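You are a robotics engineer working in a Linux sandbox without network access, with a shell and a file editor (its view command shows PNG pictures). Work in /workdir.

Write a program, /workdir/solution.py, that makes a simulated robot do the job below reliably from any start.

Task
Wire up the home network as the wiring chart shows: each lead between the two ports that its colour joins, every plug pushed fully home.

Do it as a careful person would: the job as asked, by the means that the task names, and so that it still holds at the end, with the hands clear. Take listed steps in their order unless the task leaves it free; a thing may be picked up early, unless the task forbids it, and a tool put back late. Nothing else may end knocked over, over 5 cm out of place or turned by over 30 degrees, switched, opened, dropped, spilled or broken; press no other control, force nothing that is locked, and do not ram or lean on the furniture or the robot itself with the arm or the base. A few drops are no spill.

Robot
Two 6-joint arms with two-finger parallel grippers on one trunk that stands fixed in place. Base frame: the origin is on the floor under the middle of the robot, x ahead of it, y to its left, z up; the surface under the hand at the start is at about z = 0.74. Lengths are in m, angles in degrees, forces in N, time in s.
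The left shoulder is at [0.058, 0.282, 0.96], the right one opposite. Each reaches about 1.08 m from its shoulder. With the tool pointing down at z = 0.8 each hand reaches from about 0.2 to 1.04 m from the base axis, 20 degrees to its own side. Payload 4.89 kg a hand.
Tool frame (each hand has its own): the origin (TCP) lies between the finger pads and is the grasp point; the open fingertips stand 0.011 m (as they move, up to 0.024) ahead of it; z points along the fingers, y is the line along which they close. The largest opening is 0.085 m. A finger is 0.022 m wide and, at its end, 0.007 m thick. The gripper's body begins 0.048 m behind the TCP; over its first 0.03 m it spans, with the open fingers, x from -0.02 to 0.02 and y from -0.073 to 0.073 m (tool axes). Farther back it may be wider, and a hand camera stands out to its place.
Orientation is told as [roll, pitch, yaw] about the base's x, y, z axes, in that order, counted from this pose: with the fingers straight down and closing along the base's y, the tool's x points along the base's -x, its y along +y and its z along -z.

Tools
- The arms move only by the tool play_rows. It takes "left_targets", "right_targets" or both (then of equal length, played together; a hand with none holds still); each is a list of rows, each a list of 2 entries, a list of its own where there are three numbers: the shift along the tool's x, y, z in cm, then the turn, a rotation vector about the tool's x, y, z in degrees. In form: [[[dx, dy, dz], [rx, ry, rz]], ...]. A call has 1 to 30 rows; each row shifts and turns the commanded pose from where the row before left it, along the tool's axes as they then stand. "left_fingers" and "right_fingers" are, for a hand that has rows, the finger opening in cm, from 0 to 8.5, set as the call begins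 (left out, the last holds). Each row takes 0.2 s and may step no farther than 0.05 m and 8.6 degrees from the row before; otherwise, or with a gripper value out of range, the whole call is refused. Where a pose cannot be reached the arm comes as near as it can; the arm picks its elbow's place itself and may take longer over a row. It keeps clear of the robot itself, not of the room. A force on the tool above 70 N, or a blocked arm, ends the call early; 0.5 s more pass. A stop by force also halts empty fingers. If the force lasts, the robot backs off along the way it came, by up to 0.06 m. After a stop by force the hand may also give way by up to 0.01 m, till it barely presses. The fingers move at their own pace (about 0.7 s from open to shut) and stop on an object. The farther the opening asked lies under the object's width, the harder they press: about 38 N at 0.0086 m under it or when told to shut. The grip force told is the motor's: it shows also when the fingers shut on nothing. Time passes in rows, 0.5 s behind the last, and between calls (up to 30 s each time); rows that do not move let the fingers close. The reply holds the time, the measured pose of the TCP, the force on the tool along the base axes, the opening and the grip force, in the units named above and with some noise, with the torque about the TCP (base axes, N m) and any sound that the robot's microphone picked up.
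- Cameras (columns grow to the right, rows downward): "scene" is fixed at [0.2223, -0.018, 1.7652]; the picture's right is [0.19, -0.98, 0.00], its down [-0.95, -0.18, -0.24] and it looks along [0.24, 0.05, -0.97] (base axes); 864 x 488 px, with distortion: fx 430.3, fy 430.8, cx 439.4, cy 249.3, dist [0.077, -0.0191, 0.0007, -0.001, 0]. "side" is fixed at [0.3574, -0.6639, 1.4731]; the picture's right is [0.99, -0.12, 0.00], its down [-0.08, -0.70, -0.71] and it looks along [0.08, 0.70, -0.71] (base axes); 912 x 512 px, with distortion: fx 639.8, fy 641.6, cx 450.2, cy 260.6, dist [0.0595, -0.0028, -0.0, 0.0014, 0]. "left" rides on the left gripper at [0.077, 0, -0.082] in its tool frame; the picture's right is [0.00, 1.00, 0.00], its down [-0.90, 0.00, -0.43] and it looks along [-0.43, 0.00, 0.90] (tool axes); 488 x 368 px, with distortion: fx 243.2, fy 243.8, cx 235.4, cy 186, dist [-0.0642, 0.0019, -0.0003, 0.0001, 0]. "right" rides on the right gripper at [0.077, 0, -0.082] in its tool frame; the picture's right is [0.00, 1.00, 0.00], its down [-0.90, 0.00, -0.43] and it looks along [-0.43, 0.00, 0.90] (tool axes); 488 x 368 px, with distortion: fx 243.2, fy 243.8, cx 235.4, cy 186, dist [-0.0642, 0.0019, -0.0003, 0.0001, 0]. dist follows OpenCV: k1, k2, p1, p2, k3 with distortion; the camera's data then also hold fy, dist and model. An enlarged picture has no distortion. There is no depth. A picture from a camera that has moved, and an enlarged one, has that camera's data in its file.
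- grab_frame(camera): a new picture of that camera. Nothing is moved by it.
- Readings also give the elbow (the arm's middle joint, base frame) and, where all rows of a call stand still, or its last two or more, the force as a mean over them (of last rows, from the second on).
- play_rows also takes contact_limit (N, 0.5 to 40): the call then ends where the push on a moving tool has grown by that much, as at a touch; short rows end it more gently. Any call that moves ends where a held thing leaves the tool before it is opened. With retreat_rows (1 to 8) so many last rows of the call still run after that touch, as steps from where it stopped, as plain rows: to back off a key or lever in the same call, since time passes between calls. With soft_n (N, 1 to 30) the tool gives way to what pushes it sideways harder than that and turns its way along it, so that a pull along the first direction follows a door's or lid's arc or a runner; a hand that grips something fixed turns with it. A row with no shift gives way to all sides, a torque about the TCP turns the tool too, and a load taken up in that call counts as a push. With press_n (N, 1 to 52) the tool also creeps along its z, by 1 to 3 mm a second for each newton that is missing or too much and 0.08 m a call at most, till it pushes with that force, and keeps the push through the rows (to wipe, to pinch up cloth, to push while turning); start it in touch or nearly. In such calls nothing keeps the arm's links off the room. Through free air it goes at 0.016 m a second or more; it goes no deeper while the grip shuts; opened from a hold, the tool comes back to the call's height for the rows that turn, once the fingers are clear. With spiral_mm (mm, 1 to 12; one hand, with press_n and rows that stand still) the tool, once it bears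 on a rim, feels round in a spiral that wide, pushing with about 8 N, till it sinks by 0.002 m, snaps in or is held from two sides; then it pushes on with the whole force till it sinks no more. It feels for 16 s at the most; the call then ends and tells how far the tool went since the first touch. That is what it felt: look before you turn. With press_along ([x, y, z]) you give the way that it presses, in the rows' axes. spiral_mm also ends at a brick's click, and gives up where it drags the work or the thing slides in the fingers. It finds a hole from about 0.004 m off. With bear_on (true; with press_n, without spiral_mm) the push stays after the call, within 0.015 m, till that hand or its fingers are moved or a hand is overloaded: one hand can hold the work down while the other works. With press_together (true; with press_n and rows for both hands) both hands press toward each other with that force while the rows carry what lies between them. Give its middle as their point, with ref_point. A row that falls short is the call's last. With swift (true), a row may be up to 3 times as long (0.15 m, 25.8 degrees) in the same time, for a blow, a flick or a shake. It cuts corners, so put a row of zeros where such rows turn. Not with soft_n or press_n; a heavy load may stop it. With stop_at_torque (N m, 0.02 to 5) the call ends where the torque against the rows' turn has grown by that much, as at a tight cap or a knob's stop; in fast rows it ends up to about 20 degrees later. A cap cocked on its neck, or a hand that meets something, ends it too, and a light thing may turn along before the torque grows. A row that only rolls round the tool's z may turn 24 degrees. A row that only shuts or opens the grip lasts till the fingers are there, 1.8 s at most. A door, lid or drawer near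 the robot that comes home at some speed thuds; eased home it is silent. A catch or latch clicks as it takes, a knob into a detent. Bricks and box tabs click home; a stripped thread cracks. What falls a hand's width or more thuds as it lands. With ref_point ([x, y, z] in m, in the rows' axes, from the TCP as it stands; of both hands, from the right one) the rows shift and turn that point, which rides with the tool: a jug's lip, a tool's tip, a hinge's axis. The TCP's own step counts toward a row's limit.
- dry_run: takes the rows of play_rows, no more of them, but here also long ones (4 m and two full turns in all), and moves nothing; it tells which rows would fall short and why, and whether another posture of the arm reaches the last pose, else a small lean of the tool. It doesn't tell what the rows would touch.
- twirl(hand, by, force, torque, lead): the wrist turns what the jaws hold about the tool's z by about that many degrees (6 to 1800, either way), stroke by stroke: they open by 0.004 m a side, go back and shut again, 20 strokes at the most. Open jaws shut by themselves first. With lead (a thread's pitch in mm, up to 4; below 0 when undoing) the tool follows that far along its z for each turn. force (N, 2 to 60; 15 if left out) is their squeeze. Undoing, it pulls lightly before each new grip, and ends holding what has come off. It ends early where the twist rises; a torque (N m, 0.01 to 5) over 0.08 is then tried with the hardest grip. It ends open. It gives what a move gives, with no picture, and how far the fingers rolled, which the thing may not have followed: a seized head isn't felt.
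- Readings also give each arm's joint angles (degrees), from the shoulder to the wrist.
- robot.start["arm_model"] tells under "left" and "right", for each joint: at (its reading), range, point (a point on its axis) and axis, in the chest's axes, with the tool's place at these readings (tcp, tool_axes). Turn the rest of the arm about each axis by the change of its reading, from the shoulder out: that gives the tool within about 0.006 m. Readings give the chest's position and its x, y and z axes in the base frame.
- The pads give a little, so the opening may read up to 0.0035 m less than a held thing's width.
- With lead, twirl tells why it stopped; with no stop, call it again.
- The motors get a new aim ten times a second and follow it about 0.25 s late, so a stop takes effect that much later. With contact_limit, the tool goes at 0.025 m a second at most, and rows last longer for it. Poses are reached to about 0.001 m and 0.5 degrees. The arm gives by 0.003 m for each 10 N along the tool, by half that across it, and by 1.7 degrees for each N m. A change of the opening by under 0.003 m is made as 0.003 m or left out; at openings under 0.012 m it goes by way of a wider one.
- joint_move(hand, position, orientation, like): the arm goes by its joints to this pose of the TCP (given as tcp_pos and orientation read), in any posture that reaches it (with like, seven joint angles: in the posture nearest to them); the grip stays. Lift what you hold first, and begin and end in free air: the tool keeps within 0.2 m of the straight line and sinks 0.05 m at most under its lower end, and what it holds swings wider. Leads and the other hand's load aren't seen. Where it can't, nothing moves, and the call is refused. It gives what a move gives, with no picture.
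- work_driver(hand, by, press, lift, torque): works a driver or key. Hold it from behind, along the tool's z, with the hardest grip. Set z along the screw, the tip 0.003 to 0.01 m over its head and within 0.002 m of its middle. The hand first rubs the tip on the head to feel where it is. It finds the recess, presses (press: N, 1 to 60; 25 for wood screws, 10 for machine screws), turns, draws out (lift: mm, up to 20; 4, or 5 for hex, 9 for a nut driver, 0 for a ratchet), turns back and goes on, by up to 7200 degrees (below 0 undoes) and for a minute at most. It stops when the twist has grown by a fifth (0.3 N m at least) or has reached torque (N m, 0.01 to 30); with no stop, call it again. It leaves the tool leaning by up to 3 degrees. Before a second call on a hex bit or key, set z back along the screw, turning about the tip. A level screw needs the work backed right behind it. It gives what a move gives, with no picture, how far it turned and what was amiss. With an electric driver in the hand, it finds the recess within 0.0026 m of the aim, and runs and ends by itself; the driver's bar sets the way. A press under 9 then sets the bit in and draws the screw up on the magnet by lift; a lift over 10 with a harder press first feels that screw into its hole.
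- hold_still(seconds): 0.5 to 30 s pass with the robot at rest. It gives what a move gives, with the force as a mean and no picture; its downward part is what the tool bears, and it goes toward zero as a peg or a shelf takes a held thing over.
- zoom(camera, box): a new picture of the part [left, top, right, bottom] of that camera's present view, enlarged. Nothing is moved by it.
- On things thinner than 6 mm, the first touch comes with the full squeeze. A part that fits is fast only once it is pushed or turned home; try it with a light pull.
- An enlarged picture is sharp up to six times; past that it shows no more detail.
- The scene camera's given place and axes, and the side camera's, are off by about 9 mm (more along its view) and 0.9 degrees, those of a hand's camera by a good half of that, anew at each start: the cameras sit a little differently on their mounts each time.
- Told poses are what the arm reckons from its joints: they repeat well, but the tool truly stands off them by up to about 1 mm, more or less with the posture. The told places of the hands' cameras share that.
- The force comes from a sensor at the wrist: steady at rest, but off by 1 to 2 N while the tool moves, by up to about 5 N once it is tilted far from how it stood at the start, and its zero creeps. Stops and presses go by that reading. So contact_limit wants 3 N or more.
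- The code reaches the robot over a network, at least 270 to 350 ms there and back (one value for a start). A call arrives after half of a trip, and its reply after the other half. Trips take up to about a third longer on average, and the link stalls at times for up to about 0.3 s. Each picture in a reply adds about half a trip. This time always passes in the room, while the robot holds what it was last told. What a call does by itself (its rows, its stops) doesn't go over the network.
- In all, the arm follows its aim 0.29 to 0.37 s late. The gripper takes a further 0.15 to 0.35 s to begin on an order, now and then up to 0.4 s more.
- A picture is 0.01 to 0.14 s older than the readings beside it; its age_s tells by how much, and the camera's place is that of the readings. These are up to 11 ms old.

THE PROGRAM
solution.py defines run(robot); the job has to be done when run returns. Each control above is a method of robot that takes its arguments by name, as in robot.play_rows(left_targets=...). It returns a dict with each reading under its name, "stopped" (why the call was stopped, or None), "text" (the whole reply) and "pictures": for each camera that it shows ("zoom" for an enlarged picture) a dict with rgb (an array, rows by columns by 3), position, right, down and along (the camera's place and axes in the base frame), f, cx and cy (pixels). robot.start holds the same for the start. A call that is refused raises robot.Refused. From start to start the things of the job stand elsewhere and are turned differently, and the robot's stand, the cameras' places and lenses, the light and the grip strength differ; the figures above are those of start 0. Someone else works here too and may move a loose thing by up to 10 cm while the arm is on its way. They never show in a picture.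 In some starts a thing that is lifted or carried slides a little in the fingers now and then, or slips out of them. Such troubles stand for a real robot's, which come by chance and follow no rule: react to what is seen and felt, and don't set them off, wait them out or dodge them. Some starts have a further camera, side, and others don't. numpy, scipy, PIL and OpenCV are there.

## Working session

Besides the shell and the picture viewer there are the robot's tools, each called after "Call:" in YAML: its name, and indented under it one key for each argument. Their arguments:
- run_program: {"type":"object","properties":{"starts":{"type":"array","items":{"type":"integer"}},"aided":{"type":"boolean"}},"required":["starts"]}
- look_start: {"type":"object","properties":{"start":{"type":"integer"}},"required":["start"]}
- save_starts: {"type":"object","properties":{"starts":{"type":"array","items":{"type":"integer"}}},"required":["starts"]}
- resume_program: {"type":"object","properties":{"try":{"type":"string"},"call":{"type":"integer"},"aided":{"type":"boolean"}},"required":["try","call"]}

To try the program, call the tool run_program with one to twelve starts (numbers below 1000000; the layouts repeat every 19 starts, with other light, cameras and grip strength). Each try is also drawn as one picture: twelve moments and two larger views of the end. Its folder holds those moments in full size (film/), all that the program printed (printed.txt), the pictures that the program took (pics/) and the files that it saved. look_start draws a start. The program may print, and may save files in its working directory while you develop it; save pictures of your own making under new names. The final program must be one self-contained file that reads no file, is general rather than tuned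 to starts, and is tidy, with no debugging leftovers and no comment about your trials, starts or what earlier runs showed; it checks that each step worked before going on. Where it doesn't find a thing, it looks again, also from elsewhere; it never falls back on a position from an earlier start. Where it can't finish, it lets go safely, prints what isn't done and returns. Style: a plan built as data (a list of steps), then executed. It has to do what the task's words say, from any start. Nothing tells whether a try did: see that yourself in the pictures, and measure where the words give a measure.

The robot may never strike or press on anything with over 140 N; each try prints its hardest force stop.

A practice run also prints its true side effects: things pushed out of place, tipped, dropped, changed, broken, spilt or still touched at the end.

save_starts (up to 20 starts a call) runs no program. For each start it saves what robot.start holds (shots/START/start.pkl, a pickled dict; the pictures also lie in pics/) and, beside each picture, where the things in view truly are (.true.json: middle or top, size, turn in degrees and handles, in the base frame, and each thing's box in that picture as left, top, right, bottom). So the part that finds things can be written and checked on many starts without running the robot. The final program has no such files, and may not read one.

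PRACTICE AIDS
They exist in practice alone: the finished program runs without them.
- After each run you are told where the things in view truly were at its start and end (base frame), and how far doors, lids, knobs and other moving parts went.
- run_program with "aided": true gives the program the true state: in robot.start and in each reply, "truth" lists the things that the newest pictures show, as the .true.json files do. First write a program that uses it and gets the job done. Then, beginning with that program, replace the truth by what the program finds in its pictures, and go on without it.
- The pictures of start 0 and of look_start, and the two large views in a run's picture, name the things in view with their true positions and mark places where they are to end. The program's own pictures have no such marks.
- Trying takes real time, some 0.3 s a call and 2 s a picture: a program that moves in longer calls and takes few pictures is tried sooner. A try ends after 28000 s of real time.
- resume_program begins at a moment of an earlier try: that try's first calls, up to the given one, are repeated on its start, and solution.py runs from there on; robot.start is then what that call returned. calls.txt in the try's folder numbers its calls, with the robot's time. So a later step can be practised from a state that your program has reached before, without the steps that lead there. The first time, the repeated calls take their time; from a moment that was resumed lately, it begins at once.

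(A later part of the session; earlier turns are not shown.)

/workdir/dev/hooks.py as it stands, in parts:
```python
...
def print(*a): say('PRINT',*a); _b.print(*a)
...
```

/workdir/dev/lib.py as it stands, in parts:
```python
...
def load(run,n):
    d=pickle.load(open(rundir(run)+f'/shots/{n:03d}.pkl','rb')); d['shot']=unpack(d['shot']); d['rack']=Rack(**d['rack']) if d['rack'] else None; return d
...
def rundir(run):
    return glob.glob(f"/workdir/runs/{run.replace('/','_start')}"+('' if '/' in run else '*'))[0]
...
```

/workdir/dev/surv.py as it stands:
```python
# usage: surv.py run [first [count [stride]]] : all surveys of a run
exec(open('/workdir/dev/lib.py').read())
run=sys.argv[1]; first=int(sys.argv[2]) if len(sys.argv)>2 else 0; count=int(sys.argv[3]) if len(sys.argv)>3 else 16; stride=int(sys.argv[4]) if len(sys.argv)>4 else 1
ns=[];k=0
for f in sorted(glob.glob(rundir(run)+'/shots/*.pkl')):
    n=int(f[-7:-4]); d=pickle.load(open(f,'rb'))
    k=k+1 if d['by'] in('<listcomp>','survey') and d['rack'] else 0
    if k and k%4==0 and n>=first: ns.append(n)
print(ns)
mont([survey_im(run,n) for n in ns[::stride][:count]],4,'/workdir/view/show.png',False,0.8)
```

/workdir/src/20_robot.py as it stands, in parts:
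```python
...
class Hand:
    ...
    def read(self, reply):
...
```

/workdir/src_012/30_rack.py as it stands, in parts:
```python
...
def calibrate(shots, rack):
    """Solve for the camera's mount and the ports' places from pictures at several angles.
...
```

View /workdir/view/show.png

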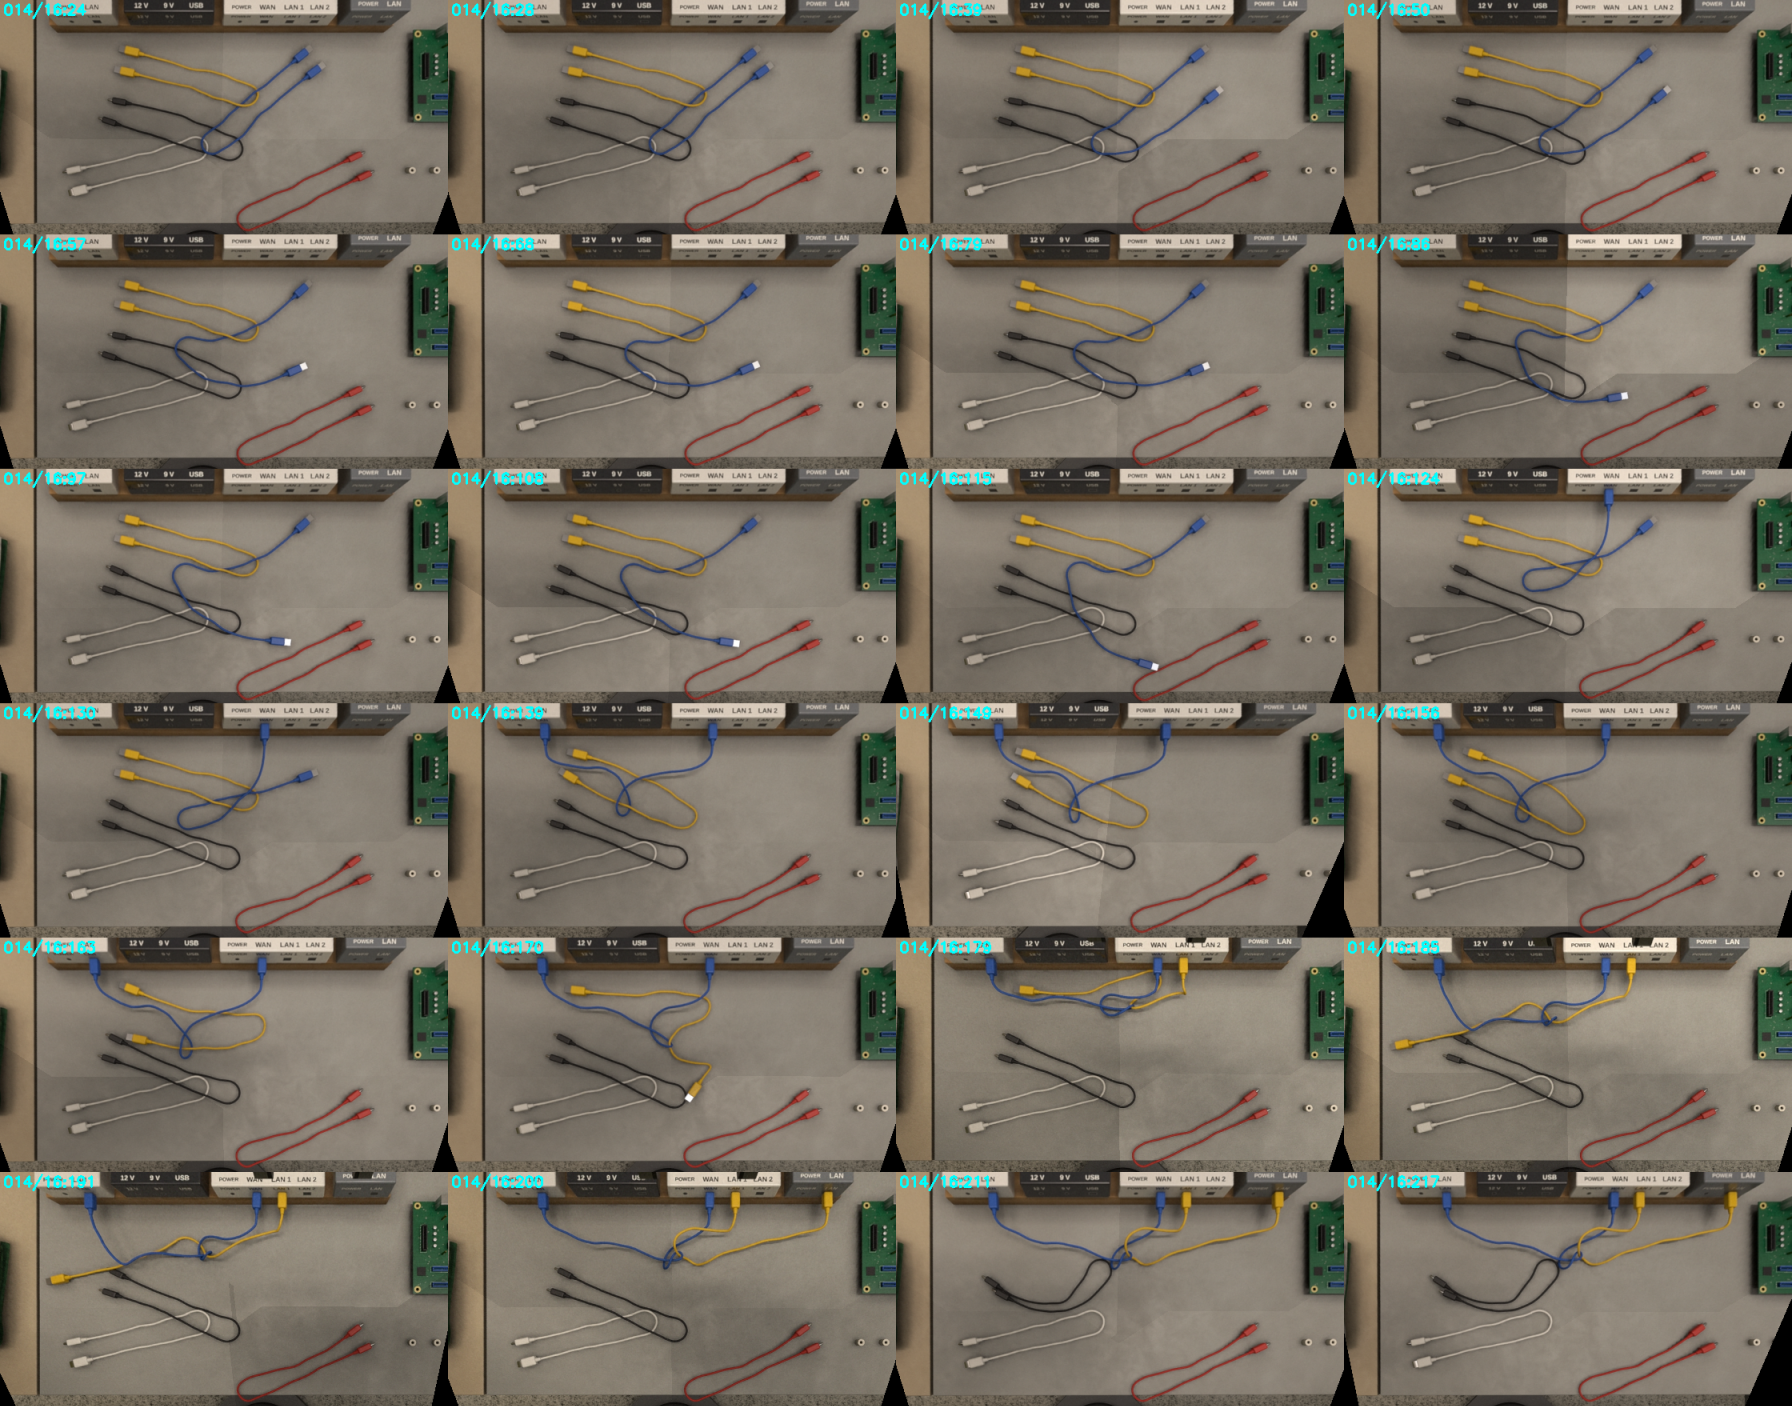

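```bash
cd /workdir; grep -h calibrate_camera runs/014_start16/out.txt; cat > dev/t_cal.py <<'E'
exec(open('/workdir/dev/lib.py').read())
import re
def calshots(run,side):
    k=3 if side=='right' else 12
    ds=[load(run,n) for n in range(k,k+8)]
    return [d['shot'] for d in ds],ds[0]['rack']
def lateral(run,side):
    """median in-hand lateral offset and its count"""
    v=[float(m[1].split()[1]) for l in open(rundir(run)+'/out.txt') if (m:=re.search(r'measure_grip %s -> \(<grip \[(.*?)\]'%side,l))]
    return (round(float(np.median(v)),2),len(v)) if v else None
if __name__=='__main__':
  for run in sys.argv[1:]:
    for side in ('right','left'):
        shots,rack=calshots(run,side); m,r,n=calibrate(shots,rack)
        print(run,side[0],'n',n,'mount',(m[:3]*1000).round(1),np.degrees(m[3:]).round(2),'rack',((r.origin*1000-[8,10,740]+25)%50-25).round(1),round(r.yaw,2),'coarse',((rack.origin-r.origin)*1000).round(),round(rack.yaw),'off',round(max(abs(v) for v in r.offsets.values())*1000,1),'inhand',lateral(run,side))
E
python dev/t_cal.py 014/{3,5,6,8,10,11,12,13,14,15,16,17}
```

```text
[   44 c25 p11] calibrate_camera  right -> None [ 0.6573 -0.0401  0.7397] -0.04 [1.0824 1.0142 0.9034]
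[   82 c46 p20] calibrate_camera  left -> None [ 0.6568 -0.0433  0.7396] -0.14 [1.082  1.0082 0.9098]
014/3 r n 47 mount [ 7.1 -1.8 -2.7] [ 0.04  0.69 -0.34] rack [0.4 0.5 0.1] 0.05 coarse [  1. -11.  -0.] 1 off 0.5 inhand (0.13, 1)
014/3 l n 46 mount [ 2.8  1.3 -1.9] [-0.26  0.62  0.41] rack [-1.3  0.6 -0.7] 0.03 coarse [  2. -11.   1.] 1 off 0.4 inhand (0.36, 9)
014/5 r n 45 mount [-3.5 -0.5  4.4] [0.29 0.04 0.5 ] rack [-0.4  0.5  0.3] 0.07 coarse [ 3.  1. -0.] 0 off 0.3 inhand (0.2, 1)
014/5 l n 33 mount [-1.7 -2.5  8.1] [ 0.07  0.08 -0.65] rack [-0.6  0.1 -0.9] 0.11 coarse [4. 2. 1.] 0 off 0.2 inhand (-0.18, 9)
014/6 r n 46 mount [ 5.7 -0.   3.7] [ 0.09 -0.01 -0.1 ] rack [-0.5 -0.6 -0.8] 0.08 coarse [ 1. -6.  1.] 0 off 0.3 inhand (-0.46, 3)
014/6 l n 45 mount [4.9 1.7 1.4] [0.52 0.28 0.2 ] rack [-0.9  0.2 -0. ] -0.02 coarse [ 2. -7.  0.] 0 off 0.3 inhand (0.42, 7)
014/8 r n 48 mount [ 6.   1.2 -6.8] [0.2  0.41 0.13] rack [-0.7 -0.1  0. ] 0.04 coarse [ 8.  1. -0.] 0 off 0.3 inhand None
014/8 l n 42 mount [ 3.8 -4.  -3. ] [ 0.38 -0.23  0.29] rack [-0.6  1.4 -0.8] 0.07 coarse [ 8. -0.  1.] 0 off 0.3 inhand (1.34, 9)
014/10 r n 46 mount [-3.3 -4.  -2.7] [-0.35  0.15  0.46] rack [-0.9 -0.7  0.3] 0.02 coarse [ 4.  6. -0.] -2 off 0.2 inhand (-0.41, 3)
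014/10 l n 45 mount [-4.2 -1.4  2.3] [ 0.24 -0.07  0.32] rack [ 0.8 -0.  -0.2] 0.02 coarse [2. 6. 0.] -2 off 0.3 inhand (-0.55, 7)
014/11 r n 45 mount [3.  2.1 8.8] [-0.53  0.06 -0.18] rack [-1.1  0.9 -0.1] -0.06 coarse [-10.  -7.   0.] 0 off 0.2 inhand (1.25, 5)
014/11 l n 49 mount [ -2.6  -0.3 -11.2] [-0.64  0.32  0.53] rack [-0.7 -1.3 -0.2] 0.0 coarse [-10.  -5.   0.] 0 off 0.2 inhand (-0.95, 5)
014/12 r n 47 mount [ 8.5 -1.1  0.9] [-0.09  0.04  0.87] rack [-1.5 -1.6 -0.5] 0.0 coarse [-2.  3.  0.] -2 off 0.3 inhand (-1.38, 3)
014/12 l n 41 mount [-3.   5.8  5.6] [-0.03  0.05 -0.19] rack [ 0.6 -0.8  0.2] 0.02 coarse [-4.  2. -0.] -2 off 0.3 inhand (-0.57, 6)
014/13 r n 44 mount [ 0.6  1.1 12. ] [0.03 0.07 0.22] rack [-1.8  0.8 -1.1] 0.04 coarse [2. 0. 1.] -2 off 0.7 inhand (0.93, 4)
014/13 l n 45 mount [ 0.7 -0.8 -0.3] [ 0.12 -0.16  0.23] rack [-1.5  0.2 -0.8] -0.01 coarse [2. 1. 1.] -2 off 0.6 inhand (-0.08, 4)
014/14 r n 47 mount [ 3.2  1.6 -4.9] [0.1  0.38 0.61] rack [-0.9  0.5 -0.7] -0.01 coarse [-2. -6.  1.] -1 off 0.3 inhand (0.29, 6)
014/14 l n 47 mount [-2.   1.7  4.1] [0.26 0.07 0.09] rack [-0.4 -1.1 -0.5] -0.03 coarse [-2. -4.  0.] -1 off 0.2 inhand (-0.81, 4)
014/15 r n 45 mount [2.6 2.  4. ] [-0.36  0.97  0.04] rack [-1.  -0.   0.3] 0.02 coarse [-12.  -1.  -0.] -6 off 0.2 inhand (-0.38, 3)
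014/15 l n 48 mount [-0.1 -4.1  1.1] [-0.16  0.27 -0.14] rack [-0.5 -1.9  0.5] -0.04 coarse [-12.   1.  -0.] -6 off 0.5 inhand (-1.34, 7)
014/16 r n 48 mount [ 1.9  2.5 -4. ] [-0.43  0.    0.52] rack [-0.7 -0.1 -0.3] -0.04 coarse [-6. -2.  0.] -2 off 0.3 inhand (0.47, 2)
014/16 l n 45 mount [-0.9 -1.5  4. ] [0.16 0.36 0.2 ] rack [-1.2 -3.3 -0.4] -0.14 coarse [-5.  1.  0.] -2 off 1.1 inhand (-2.27, 3)
014/17 r n 47 mount [-0.1  2.6  3.9] [-0.62  0.15  0.05] rack [-0.5  0.9 -0. ] 0.1 coarse [-3. -2.  0.] -2 off 0.3 inhand (0.32, 4)
014/17 l n 47 mount [-2.1  1.7 -8.1] [-0.37  0.74 -0.05] rack [ 0.2  0.9 -0.1] 0.02 coarse [-4. -2.  0.] -2 off 0.4 inhand (0.92, 6)
```

```bash
cd /workdir; python dev/brief.py 014_start17 | grep -v "cable width" | cut -c1-150 | head -40; python dev/surv.py 014/17 30 20
```

```text
== 014_start17
blue yellow black red white
[194 c98 p39] STOP stopped in row 10 (left hand): the force on the tool passed its limit at 70 N (the readings are from after the stop); the commanded
[199 c99 p39] drag_out left 0.0720 -> None
[324 c148 p54] drag_out left 0.0720 -> None
[343 c158 p60] crowded
[372 c169 p61] tug left yellow <hold [507. 284.] away -110 len 0.088> [0.431 0.243 0.782] [0. 0. 49.905] -> None
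[502 c222 p77] tug left yellow <hold [536. 200.] away -102 len 0.078> [0.447 0.125 0.782] [0. 0. 58.026] -> None
[522 c232 p83] crowded
[556 c243 p84] tug left yellow <hold [455. 70.] away -108 len 0.133> [0.401 -0.044 0.782] [0. 0. -110.642] -> None
[661 c289 p99] crowded
[693 c300 p100] tug left black <hold [422. -28.] away -75 len 0.098> [0.474 -0.121 0.782] [0. 0. -68.535] -> None
[1043 c445 p141] REACH right hand out of reach, approached as far as the arm can: row 2 (row 2: the arm would meet the other arm; short by 0.02 m and 
[1047 c447 p142] REACH right hand out of reach, approached as far as the arm can: row 1 (row 1: the arm would meet the other arm; short by 0.021 m and
[1051 c448 p142] REACH right hand out of reach, approached as far as the arm can: row 14 (row 14: the arm would meet the other arm; short by 0.005 m a
[1052 c449 p142] PRINT connect white, battery USB: the fingers came down on something
[1054 c450 p142] REACH right hand out of reach, approached as far as the arm can: row 3 (row 3: the arm would meet the other arm; short by 0.013 m and
[1055 c451 p142] REACH right hand out of reach, approached as far as the arm can: row 1 (row 1: the arm would meet the other arm; short by 0.006 m and
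[1057 c452 p142] REACH right hand out of reach, approached as far as the arm can: row 1 (row 1: the arm would meet the other arm; short by 0.013 m and
[1058 c453 p142] REACH right hand out of reach, approached as far as the arm can: row 1 (row 1: the arm would meet the other arm; short by 0.008 m and
[1059 c454 p142] REACH right hand out of reach, approached as far as the arm can: row 1 (row 1: the arm would meet the other arm; short by 0.013 m and
[1060 c455 p142] REACH right hand out of reach, approached as far as the arm can: row 1 (row 1: the arm would meet the other arm; short by 0.008 m and
[1061 c456 p142] REACH right hand out of reach, approached as far as the arm can: row 1 (row 1: the arm would meet the other arm; short by 0.013 m and
[1063 c457 p142] REACH right hand out of reach, approached as far as the arm can: row 1 (row 1: the arm would meet the other arm; short by 0.008 m and
[1064 c458 p142] REACH right hand out of reach, approached as far as the arm can: row 1 (row 1: the arm would meet the other arm; short by 0.013 m and
[1065 c459 p142] REACH right hand out of reach, approached as far as the arm can: row 1 (row 1: the arm would meet the other arm; short by 0.008 m and
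[1066 c460 p142] REACH right hand out of reach, approached as far as the arm can: row 1 (row 1: the arm would meet the other arm; short by 0.013 m and
[1067 c461 p142] REACH right hand out of reach, approached as far as the arm can: row 1 (row 1: the arm would meet the other arm; short by 0.008 m and
[1069 c462 p142] REACH right hand out of reach, approached as far as the arm can: row 1 (row 1: the arm would meet the other arm; short by 0.014 m and
[1095 c472 p147] REACH right hand out of reach, approached as far as the arm can: row 2 (row 2: the arm would meet the other arm; short by 0.021 m and
[1099 c474 p148] REACH right hand out of reach, approached as far as the arm can: row 1 (row 1: the arm would meet the other arm; short by 0.021 m and
[1102 c475 p148] REACH right hand out of reach, approached as far as the arm can: row 14 (row 14: the arm would meet the other arm; short by 0.005 m a
[1104 c476 p148] PRINT connect white, battery USB: the fingers came down on something
[1106 c477 p148] REACH right hand out of reach, approached as far as the arm can: row 3 (row 3: the arm would meet the other arm; short by 0.014 m and
[1108 c478 p148] REACH right hand out of reach, approached as far as the arm can: row 4 (row 4: the arm would meet the other arm; short by 0.006 m and
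[1131 c488 p153] REACH right hand out of reach, approached as far as the arm can: row 2 (row 2: the arm would meet the other arm; short by 0.02 m and 
[1136 c490 p154] REACH right hand out of reach, approached as far as the arm can: row 1 (row 1: the arm would meet the other arm; short by 0.037 m and
[1136 c491 p155] PRINT connect white, battery USB: the camera did not get the place in view
[1157 c500 p160] REACH right hand out of reach, approached as far as the arm can: row 2 (row 2: the arm would meet the other arm; short by 0.021 m and
[1161 c502 p161] REACH right hand out of reach, approached as far as the arm can: row 1 (row 1: the arm would meet the other arm; short by 0.022 m and
[37, 43, 52, 58, 65, 74, 81, 88, 97, 104, 113, 122, 131, 140, 146, 152, 159, 165, 171, 178, 184, 190, 203]
```

View /workdir/view/show.png

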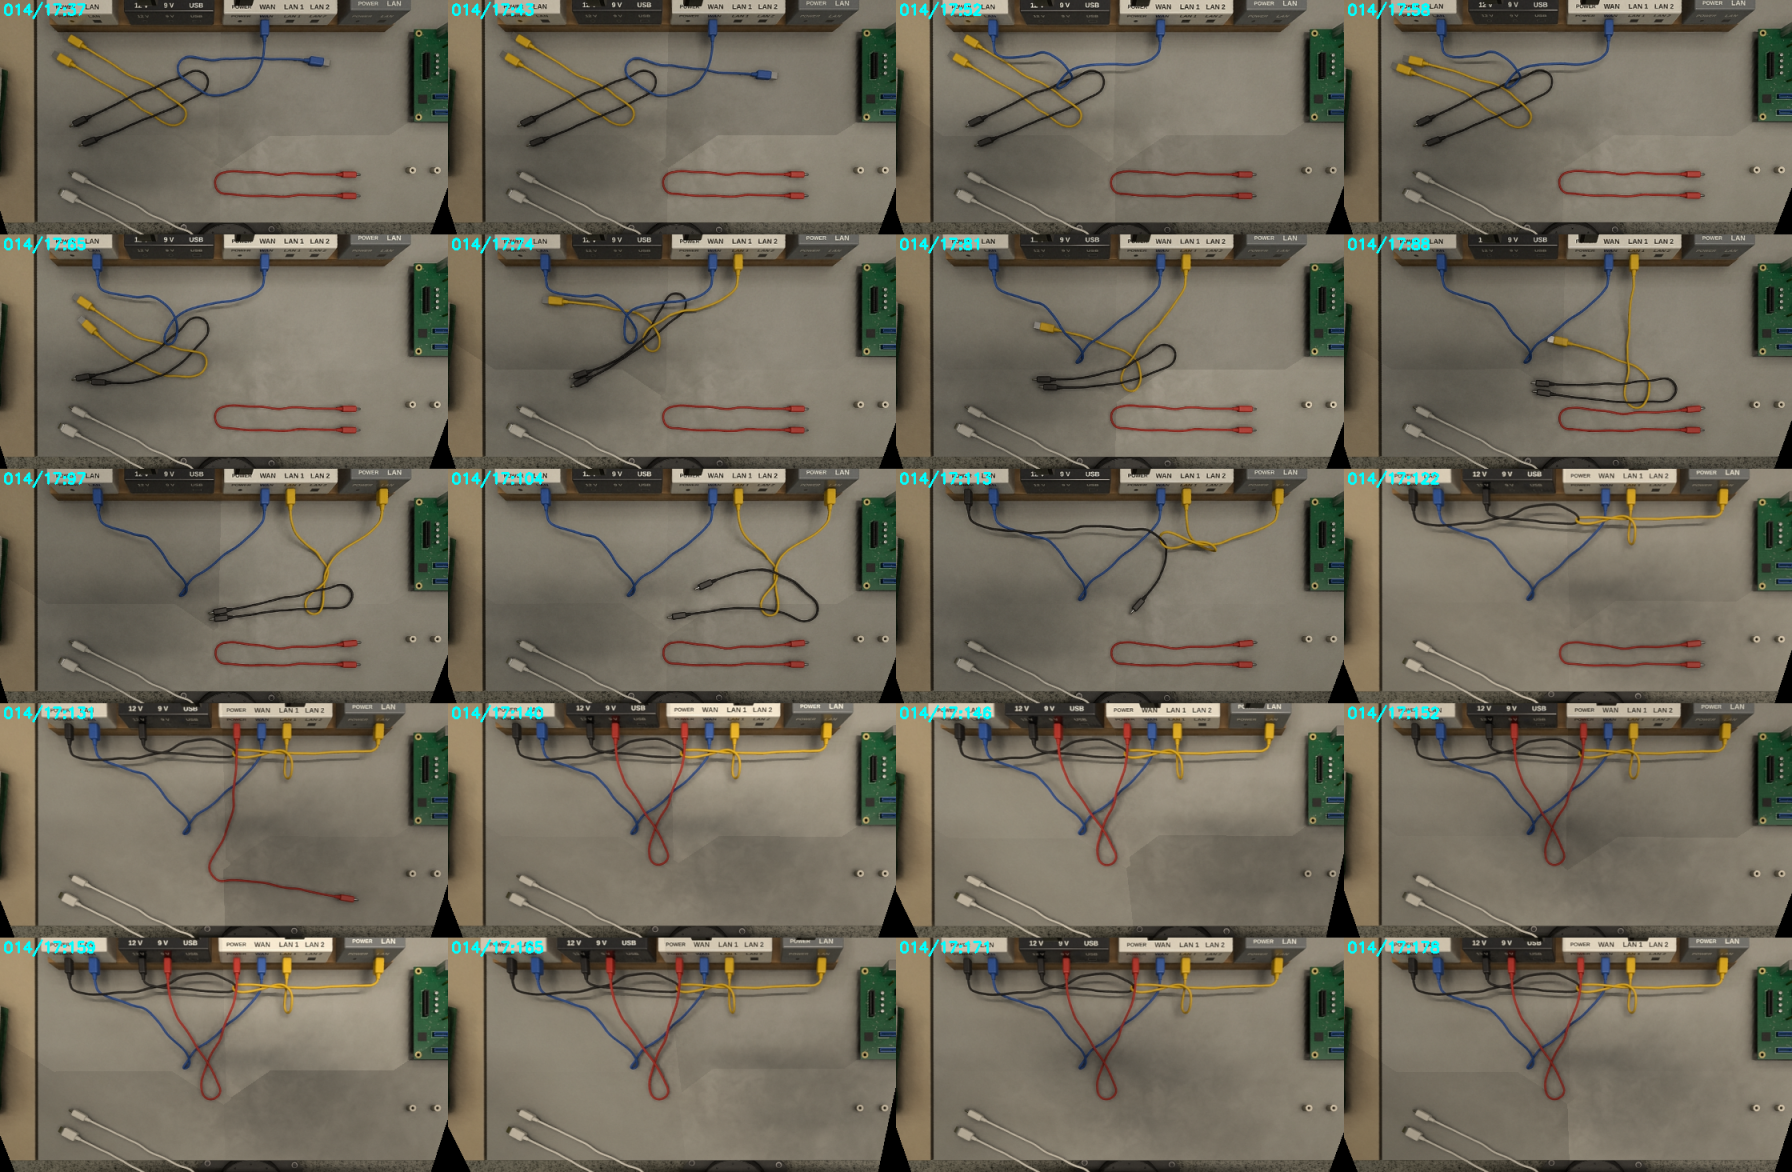

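```bash
cd /workdir; wc -l src/*.py; cat src/10_head.py src/20_robot.py src/30_rack.py
```

```text
   61 src/10_head.py
  193 src/20_robot.py
  148 src/30_rack.py
  254 src/40_plugs.py
  421 src/50_hand.py
  305 src/60_job.py
 1382 total
"""Wire up the home network: five leads, ten plugs, as the wiring chart shows.

The hands find the row of devices, calibrate their cameras on its ports, and then work
through a plan of one step per port: find the plug, pick it up, push it home, check it.
Lengths are in m, angles in degrees and forces in N.
"""
import math
from contextlib import suppress
from dataclasses import dataclass, field, replace
from itertools import combinations, permutations

import cv2
import numpy as np
from scipy.ndimage import map_coordinates
from scipy.optimize import least_squares
from scipy.spatial.transform import Rotation

# ---------------------------------------------------------------- the job and its parts

CHART = {
    "black": ("battery 12 V", "modem POWER"),
    "red": ("battery 9 V", "router POWER"),
    "white": ("battery USB", "drive POWER"),
    "blue": ("modem LAN", "router WAN"),
    "yellow": ("router LAN 1", "drive LAN"),
}

# Each device: its left and right end along the row, its height and depth, its grey value.
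DEVICES = {
    "modem": (0.2985, 0.191, 0.071, 0.076, 0.9),
    "battery": (0.169, 0.021, 0.077, 0.086, 0.12),
    "router": (0.0035, -0.184, 0.071, 0.086, 0.9),
    "drive": (-0.2015, -0.3005, 0.080, 0.076, 0.35),
}

# Each port: its place along the row and the kind of plug that it takes.
PORTS = {
    "modem POWER": (0.2674, "barrel"),
    "modem LAN": (0.2234, "lan"),
    "battery 12 V": (0.1403, "barrel"),
    "battery 9 V": (0.0953, "barrel"),
    "battery USB": (0.0501, "usb"),
    "router POWER": (-0.0246, "barrel"),
    "router WAN": (-0.0679, "lan"),
    "router LAN 1": (-0.1118, "lan"),
    "router LAN 2": (-0.1548, "lan"),
    "drive POWER": (-0.2296, "barrel"),
    "drive LAN": (-0.2718, "lan"),
}
PORT_HEIGHT = 0.046
PORT_MARKS = {"barrel": (0.0073, 0.0073), "lan": (0.0137, 0.0100), "usb": (0.0143, 0.0068)}
TABLE_Z = 0.74

# Each kind of plug: the length, width and height of its body and of its metal tip.
BODY_LENGTH = 0.0265
BODIES = {"barrel": (BODY_LENGTH, 0.012, 0.012), "lan": (BODY_LENGTH, 0.015, 0.013), "usb": (BODY_LENGTH, 0.017, 0.010)}
TIPS = {"barrel": (0.010, 0.0055, 0.0055), "lan": (0.012, 0.0117, 0.008), "usb": (0.009, 0.012, 0.0045)}
ROUNDING = 0.003
BOOT_RADII = (0.0039, 0.0026)
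BOOT_LENGTH = 0.010
LEAD_LENGTH = 0.47

# ---------------------------------------------------------------- arms and cameras

TOOL_DOWN = np.diag([-1.0, 1.0, -1.0])
CAMERA_AT = np.array([0.077, 0.0, -0.082])
CAMERA_TILT = 25.5
CAMERA_AXES = Rotation.from_euler("y", -CAMERA_TILT, degrees=True).as_matrix() @ np.array(
    [[0.0, -1.0, 0.0], [1.0, 0.0, 0.0], [0.0, 0.0, 1.0]])
UP = np.array([0.0, 0.0, 1.0])
STILL = [[0.0, 0.0, 0.0], [0.0, 0.0, 0.0]]


class Setback(Exception):
    """An action did not work; the step may be tried again."""


def turned(angles):
    """The rotation matrix of [roll, pitch, yaw]."""
    return Rotation.from_euler("xyz", angles, degrees=True).as_matrix()


def heading(yaw):
    angle = np.radians(yaw)
    return np.stack([np.cos(angle), np.sin(angle), np.zeros_like(angle)], axis=-1)


def bearing(vector):
    return math.degrees(math.atan2(vector[1], vector[0]))


def wrapped(angle):
    return (angle + 180.0) % 360.0 - 180.0


@dataclass
class Shot:
    """A picture without distortion, and the camera that took it."""
    rgb: np.ndarray
    origin: np.ndarray
    axes: np.ndarray
    focal: float
    centre: np.ndarray

    def remounted(self, mount):
        """The same picture with the camera shifted and turned on its mount."""
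        return replace(self, origin=self.origin + self.axes @ mount[:3],
                       axes=self.axes @ Rotation.from_rotvec(mount[3:]).as_matrix())

    def project(self, points):
        local = (points - self.origin) @ self.axes
        return self.centre + self.focal * local[..., :2] / np.maximum(local[..., 2:], 1e-3)

    def holds(self, pixels, margin=1.0):
        size = np.array(self.rgb.shape[1::-1])
        return np.all((pixels > margin) & (pixels < size - 1 - margin), axis=-1)

    def sample(self, grid):
        """The colours at a grid of points, and which of them are in view."""
        pixels = self.project(grid).astype(np.float32)
        return cv2.remap(self.rgb, pixels, None, cv2.INTER_LINEAR, borderMode=cv2.BORDER_REPLICATE), self.holds(pixels)


class Hand:
    """One arm: its readings, the pose that it was last told, and its camera."""

    def __init__(self, robot, side):
        self.robot, self.side = robot, side
        self.sign = 1.0 if side == "left" else -1.0
        self.base = np.array(robot.start["arm_model"][side]["point"][0][:2])
        self.shoulder_z = robot.start["chest position"][2]
        self.lens = robot.start["pictures"][side]
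        self.mount, self.rack, self.white = np.zeros(6), None, np.ones(3)
        self.angles = np.zeros(3)
        self.read(robot.start)
        self.rest()

    def read(self, reply):
        self.pos = np.array(reply[self.side + "_tcp_pos"])
        self.angles = self.angles + wrapped(np.array(reply[self.side + "_orientation"]) - self.angles)
        self.force = np.array(reply[self.side + "_ft_force"])
        self.width = reply[self.side + "_gripper_width"]
        self.squeeze = reply[self.side + "_finger_force"]
        self.heard = str(reply.get("heard", ""))
        self.stopped = reply["stopped"]

    def rest(self):
        """Take the measured pose as the commanded one, as the robot does after a stop."""
        self.aim, self.aim_angles = self.pos.copy(), self.angles.copy()

    @property
    def axes(self):
        return turned(self.angles) @ TOOL_DOWN

    def play(self, rows, fingers=None, **options):
        options[self.side + "_targets"] = rows
        if fingers is not None:
            options[self.side + "_fingers"] = 100.0 * fingers
        try:
            reply = self.robot.play_rows(**options)
        except self.robot.Refused as refusal:
            self.rest()
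            raise Setback(f"a move was refused: {refusal}") from refusal
        self.angles = self.aim_angles.copy()
        self.read(reply)
        if self.stopped or "out of reach" in reply["text"]:
            self.stopped = self.stopped or "out of reach"
            self.rest()
        return not self.stopped

    def go(self, pos, angles=None, fingers=None, step=0.04, settle=0, **options):
        """Move in a straight line; tell whether the move ran to its end."""
        start = np.r_[self.aim, self.aim_angles]
        change = np.r_[pos, self.aim_angles if angles is None else angles] - start
        count = max(1, math.ceil(max(np.linalg.norm(change[:3]) / step, np.abs(change[3:]).sum() / 8.0) - 1e-6))
        poses = start + np.outer(np.minimum(np.arange(count + settle + 1) / count, 1.0), change)
        frames = turned(poses[:, 3:]) @ TOOL_DOWN
        rows = [[(100.0 * frames[i].T @ (poses[i + 1, :3] - poses[i, :3])).tolist(),
                 Rotation.from_matrix(frames[i].T @ frames[i + 1]).as_rotvec(degrees=True).tolist()]
                for i in range(count + settle)]
        chunk = min(30, math.ceil(150.0 * count / max(abs(change[5]), 1.0)))
        for first in range(0, len(rows), chunk):
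            last = min(first + chunk, len(rows))
            self.aim, self.aim_angles = poses[last, :3], poses[last, 3:]
            if not self.play(rows[first:last], fingers, **options):
                return False
        return True

    def travel(self, pos, angles, **options):
        """Move like go, but round the space that is too near to the shoulder."""
        middle, turn = (self.aim + pos) / 2, (self.aim_angles + angles) / 2
        outward = np.r_[middle[:2] - self.base, 0.0]
        if np.linalg.norm(outward) < 0.4 and self.slack(middle, turn) < 0.015:
            if not self.go(middle + 0.06 * outward / np.linalg.norm(outward), turn, **options):
                return False
        return self.go(pos, angles, **options)

    def shift(self, by, **options):
        return self.go(self.aim + by, **options)

    def trim(self, pos, angles, lead):
        """Step on by lead towards a pose, taking out what the measured pose is off to the sides."""
        miss = pos - self.pos
        along = lead / np.linalg.norm(lead)
        lean = np.asarray(angles) - self.angles
        self.go(self.aim + miss - 0.3 * (miss - (miss @ along) * along), self.aim_angles + 0.5 * lean * (np.abs(lean) > 0.3), step=0.002)

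    def grip(self, opening):
        self.play([STILL] * 4, opening)
        return self.width

    def arm_heading(self, wrist):
        offset = np.asarray(wrist)[:2] - self.base
        aside = math.asin(min(1.0, 0.134 / np.linalg.norm(offset)))
        return bearing(offset) + self.sign * math.degrees(aside)

    def slack(self, pos, angles):
        """How far the wrist is from its range's ends and the other shoulder; below 0 a pose is out of reach."""
        along = -turned(angles)[:, 2]
        wrist = pos - 0.242 * along
        facing = self.arm_heading(wrist)
        link = np.cross(along, heading(facing + 90.0))
        joint = wrist - 0.1 * link / np.linalg.norm(link)
        span = math.hypot((joint[:2] - self.base) @ heading(facing)[:2], joint[2] - self.shoulder_z)
        apart = np.linalg.norm(wrist[:2] - self.base * [1.0, -1.0])
        return min(span - 0.17, 0.79 - span, 0.01 * (168.0 - abs(angles[2] - facing)), 0.25 * (apart - 0.21))

    def yaw_for(self, pos, yaw):
        """The tool's yaw that is nearest to this one within the wrist's range."""
        facing = self.arm_heading(pos)
        return facing + float(np.clip(wrapped(yaw - facing), -165.0, 165.0))

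    def look(self, target, zoom):
        """An enlarged picture around a point."""
        lens = self.lens
        local = (self.axes @ CAMERA_AXES).T @ (target - self.pos - self.axes @ CAMERA_AT) - self.mount[:3]
        slope = local[:2] / local[2]
        middle = np.array([lens["cx"], lens["cy"]]) + lens["f"] * slope * (1.0 + lens["dist"][0] * min(slope @ slope, 1.5))
        size = np.array(lens["rgb"].shape[1::-1], float)
        half = size / (2.0 * zoom)
        middle = np.clip(middle, half, size - half)
        box = [int(round(value)) for value in (*(middle - half), *(middle + half))]
        picture = self.robot.zoom(camera=self.side, box=box)["pictures"]["zoom"]
        axes = Rotation.from_matrix(np.array([picture["right"], picture["down"], picture["along"]]).T).as_matrix()
        shot = Shot(picture["rgb"].astype(np.float32), np.array(picture["position"]), axes,
                    picture["f"], np.array([picture["cx"], picture["cy"]]))
        return shot.remounted(self.mount)


def view_pose(target, distance, tilt, yaw, pitch=None):
    """The tool pose from which the camera sees a point, tilted from the vertical by so much."""
    angles = np.array([0.0, CAMERA_TILT - tilt if pitch is None else pitch, yaw])
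    sight = math.sin(math.radians(tilt)) * heading(yaw) - math.cos(math.radians(tilt)) * UP
    return target - distance * sight - turned(angles) @ TOOL_DOWN @ CAMERA_AT, angles

# ---------------------------------------------------------------- the row of devices


@dataclass
class Rack:
    """The row of devices. Its frame: x into their fronts, y along them, z up from the table."""
    origin: np.ndarray
    yaw: float
    offsets: dict = field(default_factory=dict)

    def world(self, points):
        return self.origin + np.asarray(points) @ turned([0.0, 0.0, self.yaw]).T

    def local(self, points):
        return (np.asarray(points) - self.origin) @ turned([0.0, 0.0, self.yaw])

    def port(self, name):
        return self.world([0.0, PORTS[name][0] + self.offsets.get(name, 0.0), PORT_HEIGHT])


def plane_grid(corner, down, across, shape):
    """The points of a picture of that shape laid on a plane."""
    rows, columns = np.indices(shape)
    return corner + rows[..., None] * down + columns[..., None] * across


def mosaic(shots, grid):
    """Lay pictures on a grid of points; each point takes the one that has it nearest its middle."""
    image, best = np.zeros(grid.shape, np.float32), np.full(grid.shape[:2], np.inf)
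    for shot in shots:
        colours, seen = shot.sample(grid)
        size = np.array(shot.rgb.shape[1::-1])
        cost = np.where(seen, np.abs(shot.project(grid) / size - 0.5).max(axis=-1), np.inf)
        image[cost < best] = colours[cost < best]
        best = np.minimum(best, cost)
    return image, np.isfinite(best)


def find_rack(shots):
    """Find the light and dark tops of the four devices in pictures from above."""
    cell, top = 0.003, TABLE_Z + 0.074
    along = 0.32 - cell * np.arange(214)
    depth = 0.095 - cell * np.arange(37)
    pattern = np.full((len(depth), len(along)), 0.4, np.float32)
    for left, right, _, deep, grey in DEVICES.values():
        pattern[np.ix_((depth > 0) & (depth < deep), (along < left) & (along > right))] = grey
    best = (0.0, None)
    for yaw in np.arange(-24.0, 24.1, 1.0):
        frame = Rack(np.array([0.65, 0.0, top]), yaw)
        grid = frame.world(plane_grid(np.array([0.35, 0.65, 0.0]), np.array([-cell, 0, 0]), np.array([0, -cell, 0]), (230, 434)))
        image, seen = mosaic(shots, grid)
        grey = image.min(axis=-1)
        grey[~seen] = np.median(grey[seen])
        _, score, _, (column, row) = cv2.minMaxLoc(cv2.matchTemplate(grey, pattern, cv2.TM_CCOEFF_NORMED))
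        if score > best[0]:
            origin = grid[row, column] - depth[0] * heading(yaw) - along[0] * heading(yaw + 90.0)
            best = (score, Rack(np.array([origin[0], origin[1], TABLE_Z]), yaw))
    return best[1] if best[0] > 0.55 else None


def port_pattern(name, cell):
    """How a port looks from the front: a dark hole with a grey rim on its device's face."""
    kind = PORTS[name][1]
    wide, high = PORT_MARKS[kind]
    half = np.ceil((np.array([high, wide]) / 2 + 0.0022) / cell).astype(int)
    z, y = (np.indices(2 * half + 1) - half[:, None, None]) * cell
    out = np.hypot(y, z) - wide / 2 if kind == "barrel" else np.maximum(np.abs(y) - wide / 2, np.abs(z) - high / 2)
    face = DEVICES[name.split()[0]][4]
    pattern = np.interp(out, [-0.0005, -0.0002, 0.0002, 0.0005], [0.11, 0.5, 0.5, face])
    return cv2.GaussianBlur(pattern.astype(np.float32), (0, 0), 0.0003 / cell)


def peak(scores):
    """The best score of a map, and its place between the cells as (row, column) from the middle."""
    row, column = np.unravel_index(np.argmax(scores), scores.shape)
    if not (0 < row < scores.shape[0] - 1 and 0 < column < scores.shape[1] - 1):
        return 0.0, np.zeros(2)
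    place = []
    for index, (a, b, c) in ((row, scores[row - 1:row + 2, column]), (column, scores[row, column - 1:column + 2])):
        place.append(index + 0.5 * (a - c) / min(a - 2 * b + c, -1e-9))
    return scores[row, column], np.array(place) - (np.array(scores.shape) - 1) / 2


def port_scores(shot, rack, name, middle, reach, cell):
    """How well the port's pattern fits around a point of the face; None if that is out of view."""
    pattern = port_pattern(name, cell)
    shape = np.array(pattern.shape) + 2 * round(reach / cell)
    down, across = -cell * UP, -cell * heading(rack.yaw + 90.0)
    grid = plane_grid(middle - (shape[0] - 1) / 2 * down - (shape[1] - 1) / 2 * across, down, across, shape)
    colours, seen = shot.sample(grid)
    if seen.mean() < 0.9:
        return None
    return cv2.matchTemplate(colours.min(axis=-1), pattern, cv2.TM_CCOEFF_NORMED)


def locate_port(shot, rack, name, middle, reach=0.003):
    """The point of the face at which the picture shows the port, or None."""
    cell = 0.00025
    scores = port_scores(shot, rack, name, middle, reach, cell)
    score, (row, column) = (0.0, (0, 0)) if scores is None else peak(scores)
    return middle - cell * (row * UP + column * heading(rack.yaw + 90.0)) if score > 0.6 else None


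def sight_ports(shot, rack, reach):
    """The pixel of each port that a picture shows: first all ports together, then each alone."""
    cell = 0.0005
    maps = [port_scores(shot, rack, name, rack.port(name), reach, cell) for name in PORTS]
    maps = [cv2.dilate(scores, np.ones((3, 5))) + scores for scores in maps if scores is not None]
    if len(maps) < 2:
        return {}
    _, (row, column) = peak(sum(maps))
    shift = -cell * (row * UP + column * heading(rack.yaw + 90.0))
    places = {name: locate_port(shot, rack, name, rack.port(name) + shift) for name in PORTS}
    return {name: shot.project(place) for name, place in places.items() if place is not None}


def calibrate(shots, rack):
    """Solve for the camera's mount and the ports' places from pictures at several angles.

    Gives the mount, the rack and the number of sightings that agree, within 0.5 mm, on them.
    """
    names = list(PORTS)

    def unpack(values):
        return values[:6], Rack(values[6:9], math.degrees(values[9]), dict(zip(names, values[10:])))

    def misses(values, sightings):
        mount, frame = unpack(values)
        result = []
        for shot, pixels in zip(shots, sightings):
            if pixels:
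                shot = shot.remounted(mount)
                points = np.array([frame.port(name) for name in pixels])
                scale = np.linalg.norm(points - shot.origin, axis=1, keepdims=True) / shot.focal
                result.append((shot.project(points) - np.array(list(pixels.values()))) * scale)
        return np.concatenate(result) if result else np.zeros((0, 2))

    def cost(values, sightings):
        return np.r_[misses(values, sightings).ravel(), 0.02 * values[:6], 0.1 * values[10:]] * 1000.0

    values = np.r_[np.zeros(6), rack.origin, math.radians(rack.yaw), np.zeros(len(names))]
    for reach, tolerance in ((0.018, 2.0), (0.005, 0.4), (0.003, 0.3)):
        mount, frame = unpack(values)
        sightings = [sight_ports(shot.remounted(mount), frame, reach) for shot in shots]
        for loss in ("soft_l1", "cauchy"):
            values = least_squares(cost, values, args=(sightings,), loss=loss, f_scale=tolerance, x_scale=0.001, max_nfev=40).x
    return (*unpack(values), int((np.linalg.norm(misses(values, sightings), axis=1) < 0.0005).sum()))
```

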